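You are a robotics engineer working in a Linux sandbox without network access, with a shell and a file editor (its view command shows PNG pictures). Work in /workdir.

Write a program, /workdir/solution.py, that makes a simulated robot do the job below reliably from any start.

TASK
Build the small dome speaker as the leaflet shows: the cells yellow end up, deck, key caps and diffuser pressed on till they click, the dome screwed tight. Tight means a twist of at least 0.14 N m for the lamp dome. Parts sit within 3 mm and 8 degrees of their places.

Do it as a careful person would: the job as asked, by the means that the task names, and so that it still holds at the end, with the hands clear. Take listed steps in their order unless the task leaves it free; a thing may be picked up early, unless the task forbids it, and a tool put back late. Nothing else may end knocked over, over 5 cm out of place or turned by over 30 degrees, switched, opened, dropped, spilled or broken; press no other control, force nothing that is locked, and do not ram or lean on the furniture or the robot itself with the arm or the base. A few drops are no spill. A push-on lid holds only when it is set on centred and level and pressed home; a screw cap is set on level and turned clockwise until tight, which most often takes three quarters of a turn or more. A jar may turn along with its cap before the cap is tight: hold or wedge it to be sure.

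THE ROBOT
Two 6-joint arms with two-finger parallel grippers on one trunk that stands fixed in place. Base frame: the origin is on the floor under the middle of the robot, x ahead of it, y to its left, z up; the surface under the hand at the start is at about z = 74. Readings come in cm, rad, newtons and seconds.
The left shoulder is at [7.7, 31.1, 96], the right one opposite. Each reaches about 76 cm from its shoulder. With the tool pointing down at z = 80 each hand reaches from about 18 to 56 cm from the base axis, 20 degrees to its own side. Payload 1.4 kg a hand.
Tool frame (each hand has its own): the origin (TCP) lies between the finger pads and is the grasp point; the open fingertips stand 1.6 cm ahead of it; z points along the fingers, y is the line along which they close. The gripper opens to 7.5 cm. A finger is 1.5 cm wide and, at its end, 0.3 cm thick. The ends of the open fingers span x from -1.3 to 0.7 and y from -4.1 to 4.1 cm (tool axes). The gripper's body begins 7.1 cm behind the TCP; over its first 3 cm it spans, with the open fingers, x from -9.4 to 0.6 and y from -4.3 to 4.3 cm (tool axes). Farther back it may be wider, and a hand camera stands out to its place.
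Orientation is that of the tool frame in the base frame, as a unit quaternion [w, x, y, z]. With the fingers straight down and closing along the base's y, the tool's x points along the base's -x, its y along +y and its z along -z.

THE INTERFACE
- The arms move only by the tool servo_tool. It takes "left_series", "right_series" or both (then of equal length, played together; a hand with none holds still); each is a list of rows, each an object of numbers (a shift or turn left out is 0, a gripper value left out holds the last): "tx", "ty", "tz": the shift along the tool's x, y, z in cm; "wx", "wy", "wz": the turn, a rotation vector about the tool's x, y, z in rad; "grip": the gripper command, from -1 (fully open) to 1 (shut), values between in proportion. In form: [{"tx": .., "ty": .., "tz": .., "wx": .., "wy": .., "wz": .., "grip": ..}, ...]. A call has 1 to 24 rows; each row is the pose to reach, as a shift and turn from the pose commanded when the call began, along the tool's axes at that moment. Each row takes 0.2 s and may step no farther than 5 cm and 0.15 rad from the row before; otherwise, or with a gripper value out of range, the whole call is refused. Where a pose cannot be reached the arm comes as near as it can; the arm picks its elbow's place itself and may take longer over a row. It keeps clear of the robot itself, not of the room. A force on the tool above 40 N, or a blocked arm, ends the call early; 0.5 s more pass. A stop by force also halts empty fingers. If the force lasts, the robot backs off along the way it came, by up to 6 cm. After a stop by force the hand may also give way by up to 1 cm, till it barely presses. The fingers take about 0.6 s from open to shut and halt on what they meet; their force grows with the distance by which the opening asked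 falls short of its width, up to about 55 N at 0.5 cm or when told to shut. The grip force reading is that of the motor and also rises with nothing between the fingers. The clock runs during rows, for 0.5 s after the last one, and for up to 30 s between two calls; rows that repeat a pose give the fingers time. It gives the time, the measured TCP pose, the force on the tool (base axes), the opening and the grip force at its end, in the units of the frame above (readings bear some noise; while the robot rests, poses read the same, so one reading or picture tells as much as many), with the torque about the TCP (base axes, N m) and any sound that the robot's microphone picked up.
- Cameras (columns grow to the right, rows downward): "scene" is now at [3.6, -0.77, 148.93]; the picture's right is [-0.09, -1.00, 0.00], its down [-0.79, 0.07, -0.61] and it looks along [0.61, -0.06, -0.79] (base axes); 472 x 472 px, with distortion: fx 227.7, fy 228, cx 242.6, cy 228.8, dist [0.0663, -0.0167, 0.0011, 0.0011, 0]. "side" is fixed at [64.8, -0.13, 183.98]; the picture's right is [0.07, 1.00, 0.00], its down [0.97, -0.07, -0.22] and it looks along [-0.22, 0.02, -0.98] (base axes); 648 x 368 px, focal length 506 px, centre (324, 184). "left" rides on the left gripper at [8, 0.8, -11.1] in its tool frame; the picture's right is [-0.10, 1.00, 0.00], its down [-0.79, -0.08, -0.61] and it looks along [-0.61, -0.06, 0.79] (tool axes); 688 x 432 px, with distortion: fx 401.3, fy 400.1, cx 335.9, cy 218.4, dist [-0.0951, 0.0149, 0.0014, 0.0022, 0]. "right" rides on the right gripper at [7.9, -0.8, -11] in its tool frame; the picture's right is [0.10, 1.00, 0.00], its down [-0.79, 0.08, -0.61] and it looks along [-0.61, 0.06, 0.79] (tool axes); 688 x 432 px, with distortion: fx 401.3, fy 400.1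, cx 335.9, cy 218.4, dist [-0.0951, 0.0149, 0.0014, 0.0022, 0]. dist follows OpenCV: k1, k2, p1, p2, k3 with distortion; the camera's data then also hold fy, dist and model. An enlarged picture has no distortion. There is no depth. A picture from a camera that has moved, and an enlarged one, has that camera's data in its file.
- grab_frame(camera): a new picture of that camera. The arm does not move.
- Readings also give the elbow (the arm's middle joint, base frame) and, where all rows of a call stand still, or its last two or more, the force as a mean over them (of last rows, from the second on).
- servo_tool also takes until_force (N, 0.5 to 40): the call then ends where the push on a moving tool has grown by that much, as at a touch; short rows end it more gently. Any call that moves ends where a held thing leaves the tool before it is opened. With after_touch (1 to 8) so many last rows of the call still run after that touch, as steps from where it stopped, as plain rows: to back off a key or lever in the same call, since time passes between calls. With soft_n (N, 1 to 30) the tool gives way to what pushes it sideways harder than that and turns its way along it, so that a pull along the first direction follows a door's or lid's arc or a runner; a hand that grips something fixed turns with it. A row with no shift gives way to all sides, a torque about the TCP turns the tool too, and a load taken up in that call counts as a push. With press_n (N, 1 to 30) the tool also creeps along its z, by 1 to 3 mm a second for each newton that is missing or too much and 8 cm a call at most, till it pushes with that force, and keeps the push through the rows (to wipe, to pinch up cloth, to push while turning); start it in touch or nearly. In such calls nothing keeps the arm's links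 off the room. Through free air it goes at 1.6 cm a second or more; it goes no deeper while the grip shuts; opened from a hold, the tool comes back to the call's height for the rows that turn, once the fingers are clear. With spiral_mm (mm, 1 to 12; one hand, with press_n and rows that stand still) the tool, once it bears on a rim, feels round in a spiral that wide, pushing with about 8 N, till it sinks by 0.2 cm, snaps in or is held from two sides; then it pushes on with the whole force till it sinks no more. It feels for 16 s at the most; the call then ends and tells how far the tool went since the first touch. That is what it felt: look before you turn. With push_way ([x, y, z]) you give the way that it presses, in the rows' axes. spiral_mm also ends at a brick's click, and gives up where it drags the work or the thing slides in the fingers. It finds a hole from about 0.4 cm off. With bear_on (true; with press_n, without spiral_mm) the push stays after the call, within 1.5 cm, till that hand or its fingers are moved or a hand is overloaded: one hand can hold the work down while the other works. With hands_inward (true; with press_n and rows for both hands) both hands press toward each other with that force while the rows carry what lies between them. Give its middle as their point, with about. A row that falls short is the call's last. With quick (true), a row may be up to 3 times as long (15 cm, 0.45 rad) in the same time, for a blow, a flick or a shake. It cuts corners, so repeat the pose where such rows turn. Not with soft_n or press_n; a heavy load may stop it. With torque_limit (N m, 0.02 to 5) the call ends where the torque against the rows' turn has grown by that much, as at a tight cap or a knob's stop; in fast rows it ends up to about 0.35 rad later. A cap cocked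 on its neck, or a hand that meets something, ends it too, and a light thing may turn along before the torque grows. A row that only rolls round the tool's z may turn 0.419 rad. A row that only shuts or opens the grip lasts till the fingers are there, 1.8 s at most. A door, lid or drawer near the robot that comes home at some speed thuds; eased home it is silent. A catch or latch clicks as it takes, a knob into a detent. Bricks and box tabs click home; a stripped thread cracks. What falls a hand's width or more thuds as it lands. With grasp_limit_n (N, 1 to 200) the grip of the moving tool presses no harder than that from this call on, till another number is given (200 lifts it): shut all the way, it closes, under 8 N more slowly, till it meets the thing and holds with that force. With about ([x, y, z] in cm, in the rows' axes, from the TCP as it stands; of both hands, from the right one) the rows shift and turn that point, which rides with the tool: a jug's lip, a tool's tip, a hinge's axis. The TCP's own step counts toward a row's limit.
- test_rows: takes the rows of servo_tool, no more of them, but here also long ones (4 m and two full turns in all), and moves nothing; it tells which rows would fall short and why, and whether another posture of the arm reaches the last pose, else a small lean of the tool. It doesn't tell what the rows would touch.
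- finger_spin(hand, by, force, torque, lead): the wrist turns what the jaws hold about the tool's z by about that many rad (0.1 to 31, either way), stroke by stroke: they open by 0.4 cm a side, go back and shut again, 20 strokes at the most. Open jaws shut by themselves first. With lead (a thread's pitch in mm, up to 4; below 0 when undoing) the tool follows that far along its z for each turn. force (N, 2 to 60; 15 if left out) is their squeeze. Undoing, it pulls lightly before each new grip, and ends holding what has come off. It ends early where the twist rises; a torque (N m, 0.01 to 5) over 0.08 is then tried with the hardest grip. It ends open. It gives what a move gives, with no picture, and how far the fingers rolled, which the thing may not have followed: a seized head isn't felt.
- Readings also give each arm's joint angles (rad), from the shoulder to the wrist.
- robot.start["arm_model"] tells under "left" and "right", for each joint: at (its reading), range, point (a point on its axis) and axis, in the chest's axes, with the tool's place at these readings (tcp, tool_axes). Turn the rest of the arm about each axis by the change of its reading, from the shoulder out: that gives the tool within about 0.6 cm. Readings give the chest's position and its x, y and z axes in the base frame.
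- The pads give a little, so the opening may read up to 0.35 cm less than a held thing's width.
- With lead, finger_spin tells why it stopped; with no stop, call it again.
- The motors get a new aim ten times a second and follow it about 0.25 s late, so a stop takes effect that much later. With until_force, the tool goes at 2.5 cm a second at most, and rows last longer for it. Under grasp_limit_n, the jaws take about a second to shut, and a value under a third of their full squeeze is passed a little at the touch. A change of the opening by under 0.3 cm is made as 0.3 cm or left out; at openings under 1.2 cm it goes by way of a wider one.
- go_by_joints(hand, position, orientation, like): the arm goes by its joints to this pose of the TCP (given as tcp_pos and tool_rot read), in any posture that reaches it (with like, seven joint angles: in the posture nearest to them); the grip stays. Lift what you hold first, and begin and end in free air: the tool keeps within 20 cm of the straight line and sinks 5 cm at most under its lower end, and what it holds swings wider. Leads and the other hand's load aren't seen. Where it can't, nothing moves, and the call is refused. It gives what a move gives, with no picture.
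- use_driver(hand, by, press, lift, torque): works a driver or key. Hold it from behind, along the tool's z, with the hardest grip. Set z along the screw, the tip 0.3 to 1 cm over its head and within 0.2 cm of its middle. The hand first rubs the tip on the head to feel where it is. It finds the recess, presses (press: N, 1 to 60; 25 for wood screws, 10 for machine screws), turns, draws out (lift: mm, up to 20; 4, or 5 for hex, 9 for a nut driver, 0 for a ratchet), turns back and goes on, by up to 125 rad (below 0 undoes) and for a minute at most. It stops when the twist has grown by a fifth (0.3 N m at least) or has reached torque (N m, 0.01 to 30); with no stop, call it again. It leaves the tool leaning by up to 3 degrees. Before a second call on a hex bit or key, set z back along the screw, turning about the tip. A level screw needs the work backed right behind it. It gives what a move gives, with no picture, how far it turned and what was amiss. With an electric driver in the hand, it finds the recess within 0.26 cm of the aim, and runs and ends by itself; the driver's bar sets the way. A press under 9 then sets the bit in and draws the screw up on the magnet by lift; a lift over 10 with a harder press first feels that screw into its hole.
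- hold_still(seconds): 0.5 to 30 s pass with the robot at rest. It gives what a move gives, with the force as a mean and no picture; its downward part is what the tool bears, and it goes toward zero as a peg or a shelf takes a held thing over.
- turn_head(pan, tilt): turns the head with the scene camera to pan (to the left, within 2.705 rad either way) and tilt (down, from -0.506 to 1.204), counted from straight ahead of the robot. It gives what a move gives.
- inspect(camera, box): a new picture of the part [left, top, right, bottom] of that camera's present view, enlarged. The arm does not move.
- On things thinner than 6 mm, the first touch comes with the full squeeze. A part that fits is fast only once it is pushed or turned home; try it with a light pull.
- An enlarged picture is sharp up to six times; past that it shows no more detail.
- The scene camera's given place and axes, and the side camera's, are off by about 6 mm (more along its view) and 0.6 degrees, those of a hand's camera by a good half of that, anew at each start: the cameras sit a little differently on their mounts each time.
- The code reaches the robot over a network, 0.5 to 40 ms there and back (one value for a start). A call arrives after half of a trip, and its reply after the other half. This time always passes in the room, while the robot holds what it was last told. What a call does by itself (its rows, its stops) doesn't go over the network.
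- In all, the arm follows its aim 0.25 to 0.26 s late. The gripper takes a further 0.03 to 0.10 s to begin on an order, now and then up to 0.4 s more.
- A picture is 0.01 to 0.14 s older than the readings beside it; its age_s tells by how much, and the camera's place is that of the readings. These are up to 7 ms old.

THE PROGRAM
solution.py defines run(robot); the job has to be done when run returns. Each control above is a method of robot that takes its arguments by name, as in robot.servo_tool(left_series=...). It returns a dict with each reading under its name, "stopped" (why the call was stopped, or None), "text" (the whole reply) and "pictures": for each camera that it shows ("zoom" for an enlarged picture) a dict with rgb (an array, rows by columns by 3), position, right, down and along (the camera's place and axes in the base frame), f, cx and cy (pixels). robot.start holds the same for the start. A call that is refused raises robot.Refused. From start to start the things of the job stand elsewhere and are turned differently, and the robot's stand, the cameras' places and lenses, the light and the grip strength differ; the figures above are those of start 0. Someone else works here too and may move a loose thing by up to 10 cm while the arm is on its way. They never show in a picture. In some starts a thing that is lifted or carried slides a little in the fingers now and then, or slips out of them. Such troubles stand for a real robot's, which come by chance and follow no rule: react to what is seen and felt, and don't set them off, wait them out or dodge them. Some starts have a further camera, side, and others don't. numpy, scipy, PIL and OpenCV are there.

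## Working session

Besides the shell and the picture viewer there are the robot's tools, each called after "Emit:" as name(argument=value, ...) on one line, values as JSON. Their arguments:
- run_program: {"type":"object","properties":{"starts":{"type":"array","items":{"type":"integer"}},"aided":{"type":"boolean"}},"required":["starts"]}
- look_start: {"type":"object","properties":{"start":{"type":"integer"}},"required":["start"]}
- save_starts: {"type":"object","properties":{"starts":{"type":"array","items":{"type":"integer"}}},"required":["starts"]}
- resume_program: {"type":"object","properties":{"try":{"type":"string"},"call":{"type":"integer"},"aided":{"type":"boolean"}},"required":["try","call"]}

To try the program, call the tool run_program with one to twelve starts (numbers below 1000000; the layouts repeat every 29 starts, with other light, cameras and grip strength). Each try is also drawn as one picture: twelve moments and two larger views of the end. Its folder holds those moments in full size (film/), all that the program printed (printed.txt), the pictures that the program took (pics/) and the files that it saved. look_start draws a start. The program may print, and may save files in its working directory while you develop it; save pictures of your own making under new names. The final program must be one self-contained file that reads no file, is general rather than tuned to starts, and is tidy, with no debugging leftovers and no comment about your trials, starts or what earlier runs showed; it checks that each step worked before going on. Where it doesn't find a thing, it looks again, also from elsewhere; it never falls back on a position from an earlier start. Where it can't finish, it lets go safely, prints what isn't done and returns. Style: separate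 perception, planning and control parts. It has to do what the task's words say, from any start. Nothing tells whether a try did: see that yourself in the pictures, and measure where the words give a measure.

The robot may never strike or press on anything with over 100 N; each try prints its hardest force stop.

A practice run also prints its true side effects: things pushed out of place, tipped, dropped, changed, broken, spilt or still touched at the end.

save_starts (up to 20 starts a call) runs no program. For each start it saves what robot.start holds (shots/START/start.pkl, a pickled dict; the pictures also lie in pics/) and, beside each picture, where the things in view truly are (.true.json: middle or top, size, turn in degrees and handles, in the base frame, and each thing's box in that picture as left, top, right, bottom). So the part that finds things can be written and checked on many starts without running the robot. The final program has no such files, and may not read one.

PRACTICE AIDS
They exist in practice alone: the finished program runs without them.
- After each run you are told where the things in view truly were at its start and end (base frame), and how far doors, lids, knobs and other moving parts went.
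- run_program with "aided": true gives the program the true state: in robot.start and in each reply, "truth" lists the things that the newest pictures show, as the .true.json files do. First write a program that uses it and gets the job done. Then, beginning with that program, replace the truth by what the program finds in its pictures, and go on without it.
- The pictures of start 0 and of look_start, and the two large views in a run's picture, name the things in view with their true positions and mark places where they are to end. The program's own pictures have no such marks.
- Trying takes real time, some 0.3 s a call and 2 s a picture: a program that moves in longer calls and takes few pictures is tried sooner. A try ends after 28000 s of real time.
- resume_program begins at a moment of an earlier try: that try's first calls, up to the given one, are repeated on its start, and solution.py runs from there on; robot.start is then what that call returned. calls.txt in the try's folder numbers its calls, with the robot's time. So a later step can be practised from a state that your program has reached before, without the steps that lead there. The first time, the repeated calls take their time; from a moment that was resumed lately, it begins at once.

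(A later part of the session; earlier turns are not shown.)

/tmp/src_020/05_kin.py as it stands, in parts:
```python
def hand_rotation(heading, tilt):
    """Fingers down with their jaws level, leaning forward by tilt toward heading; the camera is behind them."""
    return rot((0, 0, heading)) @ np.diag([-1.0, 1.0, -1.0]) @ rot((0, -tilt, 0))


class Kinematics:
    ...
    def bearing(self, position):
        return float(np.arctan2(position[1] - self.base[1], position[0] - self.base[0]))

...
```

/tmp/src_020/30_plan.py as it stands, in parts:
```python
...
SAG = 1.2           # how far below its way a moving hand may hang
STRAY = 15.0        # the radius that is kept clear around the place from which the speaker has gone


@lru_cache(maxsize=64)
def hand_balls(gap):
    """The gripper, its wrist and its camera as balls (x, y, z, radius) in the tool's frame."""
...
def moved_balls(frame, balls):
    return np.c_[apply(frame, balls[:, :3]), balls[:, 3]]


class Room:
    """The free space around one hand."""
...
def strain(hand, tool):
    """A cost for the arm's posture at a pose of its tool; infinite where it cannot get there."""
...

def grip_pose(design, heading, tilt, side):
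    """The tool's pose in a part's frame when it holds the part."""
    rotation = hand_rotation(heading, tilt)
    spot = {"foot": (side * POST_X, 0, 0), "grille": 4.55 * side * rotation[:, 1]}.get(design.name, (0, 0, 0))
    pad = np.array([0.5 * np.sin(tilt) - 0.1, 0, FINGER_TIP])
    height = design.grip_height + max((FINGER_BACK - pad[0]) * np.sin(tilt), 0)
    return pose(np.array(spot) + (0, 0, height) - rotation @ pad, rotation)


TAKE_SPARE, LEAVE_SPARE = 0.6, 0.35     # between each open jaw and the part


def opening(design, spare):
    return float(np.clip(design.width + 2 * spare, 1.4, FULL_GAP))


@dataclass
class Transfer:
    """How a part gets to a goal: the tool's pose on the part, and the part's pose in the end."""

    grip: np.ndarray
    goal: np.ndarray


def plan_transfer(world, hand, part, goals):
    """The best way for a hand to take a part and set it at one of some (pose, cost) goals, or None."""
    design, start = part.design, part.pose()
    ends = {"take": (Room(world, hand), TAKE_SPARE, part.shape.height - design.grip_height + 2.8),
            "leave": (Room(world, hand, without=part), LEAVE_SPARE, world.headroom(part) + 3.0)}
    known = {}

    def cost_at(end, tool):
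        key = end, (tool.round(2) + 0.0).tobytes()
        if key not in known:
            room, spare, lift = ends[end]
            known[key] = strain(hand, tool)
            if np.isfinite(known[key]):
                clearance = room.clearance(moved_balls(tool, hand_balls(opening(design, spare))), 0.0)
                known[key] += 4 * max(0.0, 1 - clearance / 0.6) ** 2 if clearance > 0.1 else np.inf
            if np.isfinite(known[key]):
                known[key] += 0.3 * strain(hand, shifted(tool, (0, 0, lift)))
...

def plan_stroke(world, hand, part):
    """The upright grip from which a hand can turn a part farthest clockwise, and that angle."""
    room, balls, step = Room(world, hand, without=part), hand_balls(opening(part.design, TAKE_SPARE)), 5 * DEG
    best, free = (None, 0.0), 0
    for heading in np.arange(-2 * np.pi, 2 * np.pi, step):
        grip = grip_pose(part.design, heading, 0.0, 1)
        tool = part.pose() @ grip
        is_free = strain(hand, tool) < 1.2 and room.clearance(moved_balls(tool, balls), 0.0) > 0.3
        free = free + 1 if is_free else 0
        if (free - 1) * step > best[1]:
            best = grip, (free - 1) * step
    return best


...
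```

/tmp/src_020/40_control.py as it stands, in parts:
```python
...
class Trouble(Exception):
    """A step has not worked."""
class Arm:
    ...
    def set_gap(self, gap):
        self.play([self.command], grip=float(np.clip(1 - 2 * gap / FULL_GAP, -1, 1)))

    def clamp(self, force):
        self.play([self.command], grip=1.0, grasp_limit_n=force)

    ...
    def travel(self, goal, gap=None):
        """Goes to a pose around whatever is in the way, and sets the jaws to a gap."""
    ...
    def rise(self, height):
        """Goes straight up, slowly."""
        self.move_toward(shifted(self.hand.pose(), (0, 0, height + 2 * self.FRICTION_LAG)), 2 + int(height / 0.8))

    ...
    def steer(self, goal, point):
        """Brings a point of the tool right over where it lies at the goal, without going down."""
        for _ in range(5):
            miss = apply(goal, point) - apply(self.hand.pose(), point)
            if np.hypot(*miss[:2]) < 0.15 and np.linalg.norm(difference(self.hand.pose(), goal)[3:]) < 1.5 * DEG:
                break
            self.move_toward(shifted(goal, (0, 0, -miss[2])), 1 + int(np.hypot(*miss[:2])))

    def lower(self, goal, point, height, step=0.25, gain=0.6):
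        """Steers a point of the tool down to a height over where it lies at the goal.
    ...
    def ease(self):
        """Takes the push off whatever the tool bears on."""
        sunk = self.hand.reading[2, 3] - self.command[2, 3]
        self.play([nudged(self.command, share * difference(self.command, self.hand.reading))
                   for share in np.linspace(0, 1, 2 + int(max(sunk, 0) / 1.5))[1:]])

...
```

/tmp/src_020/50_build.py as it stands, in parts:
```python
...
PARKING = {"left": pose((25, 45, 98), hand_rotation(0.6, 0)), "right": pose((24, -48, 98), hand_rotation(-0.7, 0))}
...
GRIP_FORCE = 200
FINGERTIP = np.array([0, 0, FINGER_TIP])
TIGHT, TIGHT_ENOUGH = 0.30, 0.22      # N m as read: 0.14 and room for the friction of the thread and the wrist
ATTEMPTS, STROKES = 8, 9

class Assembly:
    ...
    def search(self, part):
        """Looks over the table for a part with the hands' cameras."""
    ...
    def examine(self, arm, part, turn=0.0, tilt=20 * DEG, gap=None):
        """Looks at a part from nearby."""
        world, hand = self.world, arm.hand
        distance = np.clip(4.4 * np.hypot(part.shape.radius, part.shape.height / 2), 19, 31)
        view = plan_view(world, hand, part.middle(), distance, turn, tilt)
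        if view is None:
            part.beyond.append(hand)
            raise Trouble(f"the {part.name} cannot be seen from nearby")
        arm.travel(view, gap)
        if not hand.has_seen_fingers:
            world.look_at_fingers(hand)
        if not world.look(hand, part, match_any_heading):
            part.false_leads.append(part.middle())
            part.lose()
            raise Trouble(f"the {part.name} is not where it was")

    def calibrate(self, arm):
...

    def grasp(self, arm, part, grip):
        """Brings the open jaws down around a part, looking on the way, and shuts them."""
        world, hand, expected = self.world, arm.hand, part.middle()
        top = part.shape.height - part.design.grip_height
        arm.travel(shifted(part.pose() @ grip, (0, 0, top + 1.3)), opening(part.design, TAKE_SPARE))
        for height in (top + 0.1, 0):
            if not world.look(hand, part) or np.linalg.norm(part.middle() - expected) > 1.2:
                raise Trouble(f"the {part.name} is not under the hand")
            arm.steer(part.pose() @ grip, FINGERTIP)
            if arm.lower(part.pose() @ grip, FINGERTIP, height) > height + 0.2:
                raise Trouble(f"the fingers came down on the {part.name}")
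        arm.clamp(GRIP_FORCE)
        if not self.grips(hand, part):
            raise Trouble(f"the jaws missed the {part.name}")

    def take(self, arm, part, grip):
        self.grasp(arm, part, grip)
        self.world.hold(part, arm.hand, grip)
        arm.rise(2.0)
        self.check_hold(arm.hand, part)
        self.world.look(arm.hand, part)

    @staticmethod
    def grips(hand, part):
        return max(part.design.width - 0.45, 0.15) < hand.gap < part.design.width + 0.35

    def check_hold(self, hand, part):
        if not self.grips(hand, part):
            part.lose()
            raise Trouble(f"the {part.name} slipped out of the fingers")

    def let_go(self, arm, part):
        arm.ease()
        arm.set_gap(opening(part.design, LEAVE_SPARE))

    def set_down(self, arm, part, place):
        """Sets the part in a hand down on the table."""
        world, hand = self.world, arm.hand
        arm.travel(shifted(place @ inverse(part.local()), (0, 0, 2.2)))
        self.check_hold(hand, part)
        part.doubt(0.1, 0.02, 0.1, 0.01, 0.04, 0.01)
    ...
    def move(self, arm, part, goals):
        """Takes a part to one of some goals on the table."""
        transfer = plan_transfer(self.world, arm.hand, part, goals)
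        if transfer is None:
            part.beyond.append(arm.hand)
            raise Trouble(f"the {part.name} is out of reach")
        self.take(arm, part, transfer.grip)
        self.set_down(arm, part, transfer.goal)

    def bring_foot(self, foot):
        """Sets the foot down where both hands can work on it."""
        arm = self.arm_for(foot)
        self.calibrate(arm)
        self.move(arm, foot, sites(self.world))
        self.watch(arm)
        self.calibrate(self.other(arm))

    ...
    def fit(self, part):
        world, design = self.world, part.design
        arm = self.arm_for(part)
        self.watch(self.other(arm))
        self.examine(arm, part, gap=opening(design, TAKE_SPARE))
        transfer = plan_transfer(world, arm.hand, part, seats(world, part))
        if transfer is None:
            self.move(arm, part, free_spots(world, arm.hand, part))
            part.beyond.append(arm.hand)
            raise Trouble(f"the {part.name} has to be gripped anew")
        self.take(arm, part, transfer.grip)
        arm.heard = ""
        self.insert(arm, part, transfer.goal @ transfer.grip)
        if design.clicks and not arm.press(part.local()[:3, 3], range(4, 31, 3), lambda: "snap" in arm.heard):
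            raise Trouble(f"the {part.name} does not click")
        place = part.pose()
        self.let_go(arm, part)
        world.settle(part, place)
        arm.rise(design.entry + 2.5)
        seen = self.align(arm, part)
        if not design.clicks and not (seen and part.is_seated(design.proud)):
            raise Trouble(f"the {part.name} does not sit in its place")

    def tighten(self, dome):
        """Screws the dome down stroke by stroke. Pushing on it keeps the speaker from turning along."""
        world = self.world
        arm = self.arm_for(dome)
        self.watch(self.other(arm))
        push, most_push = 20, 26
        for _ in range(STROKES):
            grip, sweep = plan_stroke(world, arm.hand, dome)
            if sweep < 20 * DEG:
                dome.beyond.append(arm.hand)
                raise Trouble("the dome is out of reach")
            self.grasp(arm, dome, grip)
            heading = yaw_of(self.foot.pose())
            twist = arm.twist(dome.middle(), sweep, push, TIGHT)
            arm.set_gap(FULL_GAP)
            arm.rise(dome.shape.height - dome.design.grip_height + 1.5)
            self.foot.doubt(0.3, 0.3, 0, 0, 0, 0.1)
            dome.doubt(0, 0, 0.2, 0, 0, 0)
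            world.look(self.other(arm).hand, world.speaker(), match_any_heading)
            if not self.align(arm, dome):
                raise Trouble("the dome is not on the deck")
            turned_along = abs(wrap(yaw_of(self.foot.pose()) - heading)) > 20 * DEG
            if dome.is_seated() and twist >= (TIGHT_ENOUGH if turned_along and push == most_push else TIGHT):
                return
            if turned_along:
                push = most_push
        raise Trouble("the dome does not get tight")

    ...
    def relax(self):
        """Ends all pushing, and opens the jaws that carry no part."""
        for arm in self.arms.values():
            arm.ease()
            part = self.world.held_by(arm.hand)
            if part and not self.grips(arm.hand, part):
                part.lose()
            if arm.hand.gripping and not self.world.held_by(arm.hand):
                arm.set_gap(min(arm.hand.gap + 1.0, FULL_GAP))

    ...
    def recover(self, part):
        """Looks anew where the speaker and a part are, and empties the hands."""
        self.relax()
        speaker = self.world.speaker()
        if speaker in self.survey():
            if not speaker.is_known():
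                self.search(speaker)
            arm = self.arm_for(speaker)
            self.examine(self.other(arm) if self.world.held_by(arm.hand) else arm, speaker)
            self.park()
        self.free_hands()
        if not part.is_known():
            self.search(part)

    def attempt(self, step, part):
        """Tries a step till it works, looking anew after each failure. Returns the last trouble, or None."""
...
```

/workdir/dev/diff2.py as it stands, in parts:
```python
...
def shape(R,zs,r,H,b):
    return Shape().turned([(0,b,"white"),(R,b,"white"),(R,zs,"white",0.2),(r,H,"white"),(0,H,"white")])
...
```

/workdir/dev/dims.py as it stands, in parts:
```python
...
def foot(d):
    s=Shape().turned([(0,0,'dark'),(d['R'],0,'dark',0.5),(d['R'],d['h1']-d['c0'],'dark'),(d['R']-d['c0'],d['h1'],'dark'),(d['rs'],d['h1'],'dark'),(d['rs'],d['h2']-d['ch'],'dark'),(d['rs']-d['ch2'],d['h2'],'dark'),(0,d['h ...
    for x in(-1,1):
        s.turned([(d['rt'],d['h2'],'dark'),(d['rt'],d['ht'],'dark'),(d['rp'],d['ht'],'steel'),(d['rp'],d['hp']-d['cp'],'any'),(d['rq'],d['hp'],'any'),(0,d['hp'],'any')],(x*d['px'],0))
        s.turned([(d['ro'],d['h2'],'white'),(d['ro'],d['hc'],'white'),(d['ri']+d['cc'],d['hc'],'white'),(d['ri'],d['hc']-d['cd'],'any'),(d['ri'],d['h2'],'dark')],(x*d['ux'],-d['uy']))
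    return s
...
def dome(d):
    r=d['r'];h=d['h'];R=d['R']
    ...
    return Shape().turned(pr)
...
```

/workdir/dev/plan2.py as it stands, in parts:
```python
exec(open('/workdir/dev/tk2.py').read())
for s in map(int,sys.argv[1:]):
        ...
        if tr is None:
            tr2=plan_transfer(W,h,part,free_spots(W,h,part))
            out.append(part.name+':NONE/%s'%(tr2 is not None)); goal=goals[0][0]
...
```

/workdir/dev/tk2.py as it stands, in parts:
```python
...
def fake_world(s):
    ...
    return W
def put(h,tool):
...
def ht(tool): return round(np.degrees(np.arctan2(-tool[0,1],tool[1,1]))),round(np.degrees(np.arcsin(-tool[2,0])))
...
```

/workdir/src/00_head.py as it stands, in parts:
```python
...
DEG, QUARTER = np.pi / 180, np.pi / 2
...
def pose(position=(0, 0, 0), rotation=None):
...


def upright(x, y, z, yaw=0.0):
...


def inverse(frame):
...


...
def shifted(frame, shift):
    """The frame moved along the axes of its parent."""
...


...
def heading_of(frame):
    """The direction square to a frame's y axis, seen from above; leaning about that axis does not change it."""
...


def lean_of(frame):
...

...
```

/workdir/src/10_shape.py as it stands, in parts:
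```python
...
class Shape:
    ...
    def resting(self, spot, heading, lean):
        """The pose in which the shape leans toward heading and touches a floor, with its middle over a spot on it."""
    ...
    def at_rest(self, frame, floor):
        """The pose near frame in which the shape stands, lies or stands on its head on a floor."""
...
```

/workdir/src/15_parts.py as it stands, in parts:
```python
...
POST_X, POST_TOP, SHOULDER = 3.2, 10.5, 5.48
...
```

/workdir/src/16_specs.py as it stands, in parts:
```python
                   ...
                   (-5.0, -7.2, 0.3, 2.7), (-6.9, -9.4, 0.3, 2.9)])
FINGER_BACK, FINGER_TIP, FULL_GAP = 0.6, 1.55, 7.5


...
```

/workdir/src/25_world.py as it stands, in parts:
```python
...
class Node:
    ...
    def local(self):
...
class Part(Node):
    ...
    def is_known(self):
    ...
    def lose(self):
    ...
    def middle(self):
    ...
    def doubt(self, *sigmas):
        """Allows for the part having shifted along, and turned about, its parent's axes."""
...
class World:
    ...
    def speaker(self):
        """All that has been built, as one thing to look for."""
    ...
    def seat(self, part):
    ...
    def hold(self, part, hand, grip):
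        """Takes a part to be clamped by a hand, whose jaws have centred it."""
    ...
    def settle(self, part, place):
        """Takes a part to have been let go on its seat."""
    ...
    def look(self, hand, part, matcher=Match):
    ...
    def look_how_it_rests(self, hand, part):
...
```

```bash
cd /workdir; cat > dev/ed.py <<'E'
def sub(p,old,new):
    s=open(p).read()
    if s.count(old)!=1: print('!! FAILED',p,s.count(old),repr(old[:90])); return
    open(p,'w').write(s.replace(old,new))
def between(p,a,b):
    s=open(p).read(); i=s.index(a); return s[i:s.index(b,i)]
E
python3 - <<'E'
exec(open('dev/ed.py').read())
sub('src/16_specs.py','FINGER_BACK, FINGER_TIP, FULL_GAP = 0.6, 1.55, 7.5\n','FINGERTIP, FINGER_BACK, FULL_GAP = np.array([0, 0, 1.55]), 0.6, 7.5\n')
sub('src/30_plan.py',between('src/30_plan.py','def grip_pose','def plan_stroke'),'''def grip_pose(design, heading, tilt, side):
    """The tool's pose in a standing part's frame when it holds the part."""
    rotation = hand_rotation(heading, tilt)
    spot = {"foot": (side * POST_X, 0, 0), "grille": 4.55 * side * rotation[:, 1]}.get(design.name, (0, 0, 0))
    pad = FINGERTIP + (0.5 * np.sin(tilt) - 0.1, 0, 0)
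    height = design.grip_height + max((FINGER_BACK - pad[0]) * np.sin(tilt), 0)
    return pose(np.array(spot) + (0, 0, height) - rotation @ pad, rotation)


def standing_grips(design):
    """The grips on a standing part, each with a cost."""
    sides = (-1, 1) if design.name in ("foot", "grille") else (1,)
    headings, tilts = np.arange(0, 360, 90 if design.name == "board" else 10) * DEG, np.arange(0, 45, 4) * DEG
    return [(grip_pose(design, heading, tilt, side), 6 * (tilt - 0.07) ** 2)
            for side, heading, tilt in product(sides, headings, tilts)]


def fallen_grips(part, quarters, tilts):
    """Grips on the middle of a fallen part, each with a cost: across it at even quarter turns, else on its ends."""
    place, half = part.pose(), min(part.shape.radius, part.shape.height / 2)
    grips = []
    for quarter, tilt in product(quarters, np.array(tilts) * DEG):
        rotation = hand_rotation(heading_of(place) + quarter * QUARTER, tilt)
        past = np.clip((half - 0.25 - FINGER_BACK * abs(np.sin(tilt))) / np.cos(tilt), 0, 0.7)
        grip = inverse(place) @ pose(part.middle() - rotation @ (FINGERTIP - (0, 0, past)), rotation)
        if part.width(grip) < FULL_GAP - 2 * TAKE_SPARE:
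            # What has rolled against a rim leaves room for the fingers only at its ends.
            grips.append((grip, 2 * tilt ** 2 + (quarter % 2 == 0)))
    return grips


def opening(width, spare):
    return float(np.clip(width + 2 * spare, 1.4, FULL_GAP))


@dataclass
class Transfer:
    """How a part gets to a goal: the tool's pose on the part, and the part's pose in the end."""

    grip: np.ndarray
    goal: np.ndarray


def plan_transfer(world, hand, part, goals, grips=None):
    """The best way for a hand to take a part and set it at a goal, or None. Goals and grips come with costs."""
    start, headroom, known = part.pose(), world.headroom(part), {}
    taking, leaving = (Room(world, hand), TAKE_SPARE), (Room(world, hand, without=part), LEAVE_SPARE)

    def cost_at(tool, width, lift, room, spare):
        key = spare, width, (tool.round(2) + 0.0).tobytes()
        if key not in known:
            known[key] = strain(hand, tool)
            if np.isfinite(known[key]):
                clearance = room.clearance(moved_balls(tool, hand_balls(opening(width, spare))), 0.0)
                known[key] += 4 * max(0.0, 1 - clearance / 0.6) ** 2 if clearance > 0.1 else np.inf
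            if np.isfinite(known[key]):
                known[key] += 0.3 * strain(hand, shifted(tool, (0, 0, lift + 3.0)))
        return known[key]

    takes = []
    for grip, cost in grips or standing_grips(part.design):
        tool = start @ grip
        alike = np.cos(heading_of(tool) - np.array(part.misses))
        cost += 3 * (abs(alike) > 0.85).sum() + (alike > 0.85).sum()
        takes.append((cost + cost_at(tool, part.width(grip), part.depth(tool), *taking), grip))
    best, least = None, np.inf
    for take_cost, grip in sorted(takes, key=lambda take: take[0])[:60]:
        for goal, goal_cost in goals:
            if take_cost + goal_cost < least:
                cost = take_cost + goal_cost + cost_at(goal @ grip, part.width(grip), headroom, *leaving)
                if cost < least:
                    best, least = Transfer(grip, goal), cost
    return best


def has_room(world, part, spot):
    return all(np.hypot(*(other.middle() - spot)[:2]) > other.shape.radius + part.shape.radius + 4
               for other in world.known(but=[part]))


def sites(world):
    """Goals for the foot, where both hands reach it well and its cups face the robot."""
    spot = min(product((32, 29), (0, -4, 4, -8, 8), [world.table.pose()[2, 3]]),
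               key=lambda each: (not has_room(world, world.foot, each), np.hypot(each[0] - 32, each[1])))
    return [(upright(*spot, (turn - 80) * DEG), (turn / 40) ** 2) for turn in range(-170, 181, 10)]


def seats(world, part):
    """Goals for a part on the speaker."""
    turns = (0,) if part.design.keyed else range(0, 360, 10)
    return [(world.seat(part) @ upright(0, 0, 0, turn * DEG), 0.0) for turn in turns]


def free_spots(world, hand, part, lean):
    """Goals on the bare table between the robot and the trays, where a part has room.

    A part that does not stand yet points square to the arm, since the hand tilts best that way.
    """
    side = np.sign(hand.kinematics.base[1])
    spots = [(x, side * y, world.table.pose()[2, 3]) for x in (29, 26) for y in (20, 26, 14, 32)]
    spots = [spot for spot in spots if has_room(world, part, spot)][:3]
    return [(part.shape.resting(spot, hand.kinematics.bearing(spot) + turn, lean),
             rank + 5 * abs(np.cos(turn)) * (lean > 1)) for rank, spot in enumerate(spots)
            for turn in np.arange(0, 360, 30) * DEG]


def plan_clearing(world, hand, part):
    """How a hand takes a fallen part from above and lays it on a free spot, or None."""
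    grips = fallen_grips(part, range(4), range(-10, 31, 5))
    return plan_transfer(world, hand, part, free_spots(world, hand, part, part.lean), grips)


def plan_righting(world, hand, part):
    """How a hand tips a fallen part a quarter turn toward standing, or so far that it drops the rest; or None."""
    tipping = np.arctan2(2 * part.shape.radius, part.shape.height)
    goals = [(goal, cost + 5 * share) for share in (0, 0.2, 0.4, 0.6)
             for goal, cost in free_spots(world, hand, part, part.lean - QUARTER + share * tipping)]
    grips = fallen_grips(part, (0, 2), (*range(-39, -24, 3), *range(27, 49, 3)))
    return plan_transfer(world, hand, part, goals, grips)


def plan_spot(world, hand, part):
    """Where a hand can set down the part that it holds in the way that it has rested, or None."""
    room, balls = Room(world, hand), hand_balls(opening(part.width(), LEAVE_SPARE))
    grip, goals = inverse(part.local()), free_spots(world, hand, part, part.lean)
    for place, _ in sorted(goals, key=lambda goal: goal[1] + strain(hand, goal[0] @ grip)):
        if room.clearance(moved_balls(place @ grip, balls), 0.0) > -0.2:
            return place
    return None


''')
sub('src/30_plan.py','hand_balls(opening(part.design, TAKE_SPARE)), 5 * DEG','hand_balls(FULL_GAP), 5 * DEG')
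sub('src/30_plan.py','has gone\n','has gone\nTAKE_SPARE, LEAVE_SPARE = 0.6, 0.35     # between each open jaw and the part\n')
p='src/50_build.py'
sub(p,'FINGERTIP = np.array([0, 0, FINGER_TIP])\n','')
sub(p,'ATTEMPTS, STROKES = 8, 9','ATTEMPTS, STROKES = 12, 9')
sub(p,'''        if not world.look(hand, part, match_any_heading):
            part.false_leads.append(part.middle())
            part.lose()
            raise Trouble(f"the {part.name} is not where it was")
''','''        is_there = not part.has_fallen or world.look_how_it_rests(hand, part)
        if not (is_there and world.look(hand, part, match_any_heading)):
            part.false_leads.append(part.middle())
            part.lose()
            raise Trouble(f"the {part.name} is not where it was")
        part.has_fallen = part.lean > 0
''')
sub(p,between(p,'    def grasp(self','    def bring_foot'),'''    def grasp(self, arm, part, grip):
        """Brings the open jaws down around a part, looking on the way, and shuts them."""
        world, hand, expected = self.world, arm.hand, part.middle()
        width, depth = part.width(grip), part.depth(part.pose() @ grip)
        arm.travel(shifted(part.pose() @ grip, (0, 0, depth + 1.3)), opening(width, TAKE_SPARE))
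        for height in (depth + 0.1, 0):
            if not world.look(hand, part) or np.linalg.norm(part.middle() - expected) > 1.2:
                raise Trouble(f"the {part.name} is not under the hand")
            arm.steer(part.pose() @ grip, FINGERTIP)
            if arm.lower(part.pose() @ grip, FINGERTIP, height) > height + 0.2:
                part.misses.append(heading_of(hand.pose()))
                raise Trouble(f"the fingers were held up over the {part.name}")
        arm.clamp(GRIP_FORCE)
        if not self.holds(hand, width) or hand.gap > width + 0.07:
            part.misses.append(heading_of(hand.pose()))
            raise Trouble(f"the jaws did not shut on the {part.name}")

    def take(self, arm, part, transfer):
        if transfer is None:
            part.beyond.append(arm.hand)
            raise Trouble(f"the {part.name} is out of reach")
        self.grasp(arm, part, transfer.grip)
        self.world.hold(part, arm.hand, transfer.grip)
        arm.rise(2.0)
        self.check_hold(arm.hand, part)
        self.world.look(arm.hand, part)

    @staticmethod
    def holds(hand, width):
        return hand.gap > max(width - 0.45, 0.15)

    def check_hold(self, hand, part):
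        if not self.holds(hand, part.width()):
            part.lose()
            raise Trouble(f"the {part.name} slipped out of the fingers")

    def let_go(self, arm, part):
        arm.ease()
        arm.set_gap(opening(part.width(), LEAVE_SPARE))

    def set_down(self, arm, part, place):
        """Sets the part in a hand down on the table."""
        world, hand = self.world, arm.hand
        arm.travel(shifted(place @ inverse(part.local()), (0, 0, 2.2)))
        self.check_hold(hand, part)
        part.doubt(0.1, 0.02, 0.1, 0.01, 0.04, 0.01)
        world.look(hand, part)
        arm.lower(place @ inverse(part.local()), part.local()[:3, 3], -1.0)
        rest = part.shape.at_rest(part.pose(), world.table.pose()[2, 3])
        self.let_go(arm, part)
        world.rest(part, rest, 0.3, 0.05)
        part.misses.clear()
        arm.rise(min(part.depth(hand.pose()), 3) + 1.5)
        world.look(hand, part)

    def move(self, arm, part, transfer):
        self.take(arm, part, transfer)
        self.set_down(arm, part, transfer.goal)

    def stand_up(self, arm, part):
        """Brings a fallen part to a free spot and there stands it up, a quarter turn at a time."""
        for plan in (plan_clearing, plan_righting, plan_righting):
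            self.move(arm, part, plan(self.world, arm.hand, part))
            self.examine(arm, part)
            if not part.has_fallen:
                return
        raise Trouble(f"the {part.name} does not stay standing")

''')
sub(p,'self.move(arm, foot, sites(self.world))','self.move(arm, foot, plan_transfer(self.world, arm.hand, foot, sites(self.world)))')
sub(p,'''        self.examine(arm, part, gap=opening(design, TAKE_SPARE))
''','''        self.examine(arm, part, gap=opening(design.width, TAKE_SPARE))
        if part.has_fallen:
            self.stand_up(arm, part)
''')
sub(p,'self.move(arm, part, free_spots(world, arm.hand, part))','self.move(arm, part, plan_transfer(world, arm.hand, part, free_spots(world, arm.hand, part, 0.0)))')
sub(p,'self.take(arm, part, transfer.grip)\n        arm.heard','self.take(arm, part, transfer)\n        arm.heard')
sub(p,'arm.rise(dome.shape.height - dome.design.grip_height + 1.5)','arm.rise(dome.depth(arm.hand.pose()) + 1.5)')
sub(p,'if part and not self.grips(arm.hand, part):','if part and not self.holds(arm.hand, part.width()):')
sub(p,'''        if not part.is_known():
            self.search(part)
''','''        if not part.is_known():
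            part.has_fallen |= part.design.topples > 0
            self.search(part)
''')
sub('dev/plan2.py','free_spots(W,h,part)','free_spots(W,h,part,0.0)')
E
grep -n "FINGER_TIP\|self.grips(" src/*.py
cat > dev/plan4.py <<'E'
exec(open('/workdir/dev/tk2.py').read())
rnd=np.random.default_rng(int(sys.argv[1]))
for i,lean in ((1,1),(1,2),(4,1),(9,1),(9,2),(11,1),(12,1)):
  for rep in range(2):
    W=fake_world(0); t0=time.time()
    for side,h in W.hands.items(): put(h,PARKING[side])
    W.rest(W.foot,upright(32,0,74,-1.5),0.1,0.01); W.foot.done=True
    for p in W.parts[1:i]: W.settle(p,W.foot.pose()); p.done=True
    part=W.parts[i]; part.has_fallen=True
    while True:
        spot=np.array([rnd.uniform(25,60),rnd.uniform(-45,40),74.2])
        if all(np.hypot(*(o.middle()-spot)[:2])>o.shape.radius+part.shape.height/2+1 for o in W.known(but=[part])): break
    W.rest(part,part.shape.resting(spot,rnd.uniform(0,6.3),lean*QUARTER),0.1,0.01)
    h=min(W.hands.values(),key=lambda h:np.hypot(*(part.middle()[:2]-h.kinematics.base)))
    out=[]
    for plan in (plan_clearing,plan_righting,plan_righting):
        tr=plan(W,h,part)
        if tr is None: out.append('NONE'); break
        out.append('%s->%s lean %.0f w%.1f |'%(ht(part.pose()@tr.grip),ht(tr.goal@tr.grip),lean_of(tr.goal)/DEG,part.width(tr.grip)))
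        W.rest(part,part.shape.at_rest(tr.goal,74.05),0.1,0.01)
        if not part.lean: break
    print(part.name[:6],lean,spot[:2].round(),h.side[0],*out,'%.0fs'%(time.time()-t0))
E
python3 dev/plan2.py 0 7 2>&1 | tail -5 & python3 dev/plan4.py 0; wait
```

```text
0 foot:r(140, 8) cell:l(40, 4) cell:l(-50, 0) boar:l(-90, 4) spac:l(-50, 4) spac:l(-50, 4) driv:l(50, 12) gril:r(40, 12) deck:r(30, 4) red :r(130, 4) yell:r(30, 4) diff:r(50, 8) dome:r(50, 8) stroke 225 13s
7 foot:r(-40, 24) cell:l(-90, 4) cell:l(0, 0) boar:l(-40, 4) spac:l(-50, 4) spac:l(-50, 4) driv:l(50, 0) gril:r(10, 12) deck:r(20, 4) red :r(20, 4) yell:r(80, 4) diff:r(50, 8) dome:r(50, 8) stroke 225 17s
cell 1 [ 26. -44.] r (24, -10)->(24, -10) lean 90 w3.5 | (-66, -39)->(84, 46) lean 5 w1.8 | 2s
cell 1 [57.  7.] l (-7, 20)->(-24, 20) lean 90 w3.5 | (-114, -39)->(-84, 46) lean 5 w1.8 | 3s
cell 2 [55.  1.] l (-72, 25)->(66, 25) lean 180 w1.8 | (66, 33)->(66, -41) lean 106 w1.8 | (-114, -39)->(-84, 46) lean 5 w1.8 | 4s
cell 2 [29. 12.] l (-36, 5)->(-24, 5) lean 180 w1.8 | (66, 33)->(66, -41) lean 106 w1.8 | (-114, -39)->(-84, 46) lean 5 w1.8 | 5s
spacer 1 [ 47. -12.] r (90, -10)->(24, -10) lean 90 w1.6 | (-66, -39)->(84, 43) lean 8 w1.3 | 3s
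spacer 1 [59. 13.] l (-35, 20)->(-24, 20) lean 90 w1.6 | (-114, -39)->(-84, 43) lean 8 w1.3 | 3s
red ke 1 [ 49. -12.] r (-41, -5)->(24, -5) lean 90 w1.1 | (-66, 30)->(-36, -41) lean 19 w1.2 | 4s
red ke 1 [50. -0.] r (22, 15)->(24, 15) lean 90 w1.1 | (-66, 30)->(-36, -41) lean 19 w1.2 | 4s
red ke 2 [42. 31.] l (67, -10)->(-24, -10) lean 180 w1.2 | (66, 30)->(66, -41) lean 109 w1.2 | (66, 30)->(36, -41) lean 19 w1.2 | 5s
red ke 2 [38.  4.] l (26, -10)->(-24, -10) lean 180 w1.2 | (-114, 30)->(66, -41) lean 109 w1.2 | (66, 30)->(36, -41) lean 19 w1.2 | 5s
diffus 1 [ 46. -16.] r (51, 0)->(24, 0) lean 90 w3.8 | (114, -39)->(84, 45) lean 6 w2.2 | 3s
diffus 1 [ 56. -26.] r (-45, 5)->(24, 5) lean 90 w3.8 | (-66, -39)->(84, 45) lean 6 w2.2 | 3s
dome 1 [28. 26.] l (-76, -5)->(66, -5) lean 90 w5.6 | (-114, 30)->(66, -52) lean 8 w5.6 | 2s
dome 1 [33. 30.] l (21, -5)->(66, -5) lean 90 w5.6 | (-114, 30)->(66, -52) lean 8 w5.6 | 2s
```

```bash
cd /workdir && ls src dev && wc -l src/* && cat mk.sh
```

```text
dev:
an1.py
bak
base.py
cal1.pkl
cal1.py
cal2.py
cal3.py
col.py
diff2.py
dims.py
dome2.py
done.py
ed.py
exp1.py
exp2.py
exp_cal.py
exp_dome.py
exp_sag.py
f1.py
faults.py
find1.py
find2.py
find3.py
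fing.py
fing2.py
kin.py
lab.py
label.py
label2.py
label3.py
label4.py
mont.py
plan1.py
plan2.py
plan3.py
plan4.py
slide.py
smoke.py
spk.py
t1.py
t2.py
t3.py
tail.py
tk.py
tk2.py

src:
00_head.py
05_kin.py
10_shape.py
15_parts.py
16_specs.py
20_view.py
22_fit.py
25_world.py
30_plan.py
40_control.py
50_build.py
   115 src/00_head.py
    52 src/05_kin.py
   211 src/10_shape.py
    90 src/15_parts.py
    69 src/16_specs.py
   184 src/20_view.py
   183 src/22_fit.py
   407 src/25_world.py
   308 src/30_plan.py
   179 src/40_control.py
   361 src/50_build.py
  2159 total
#!/bin/bash
cd /workdir; cat src/*.py "$@" > solution.py; python3 -m py_compile solution.py && wc -l solution.py
```

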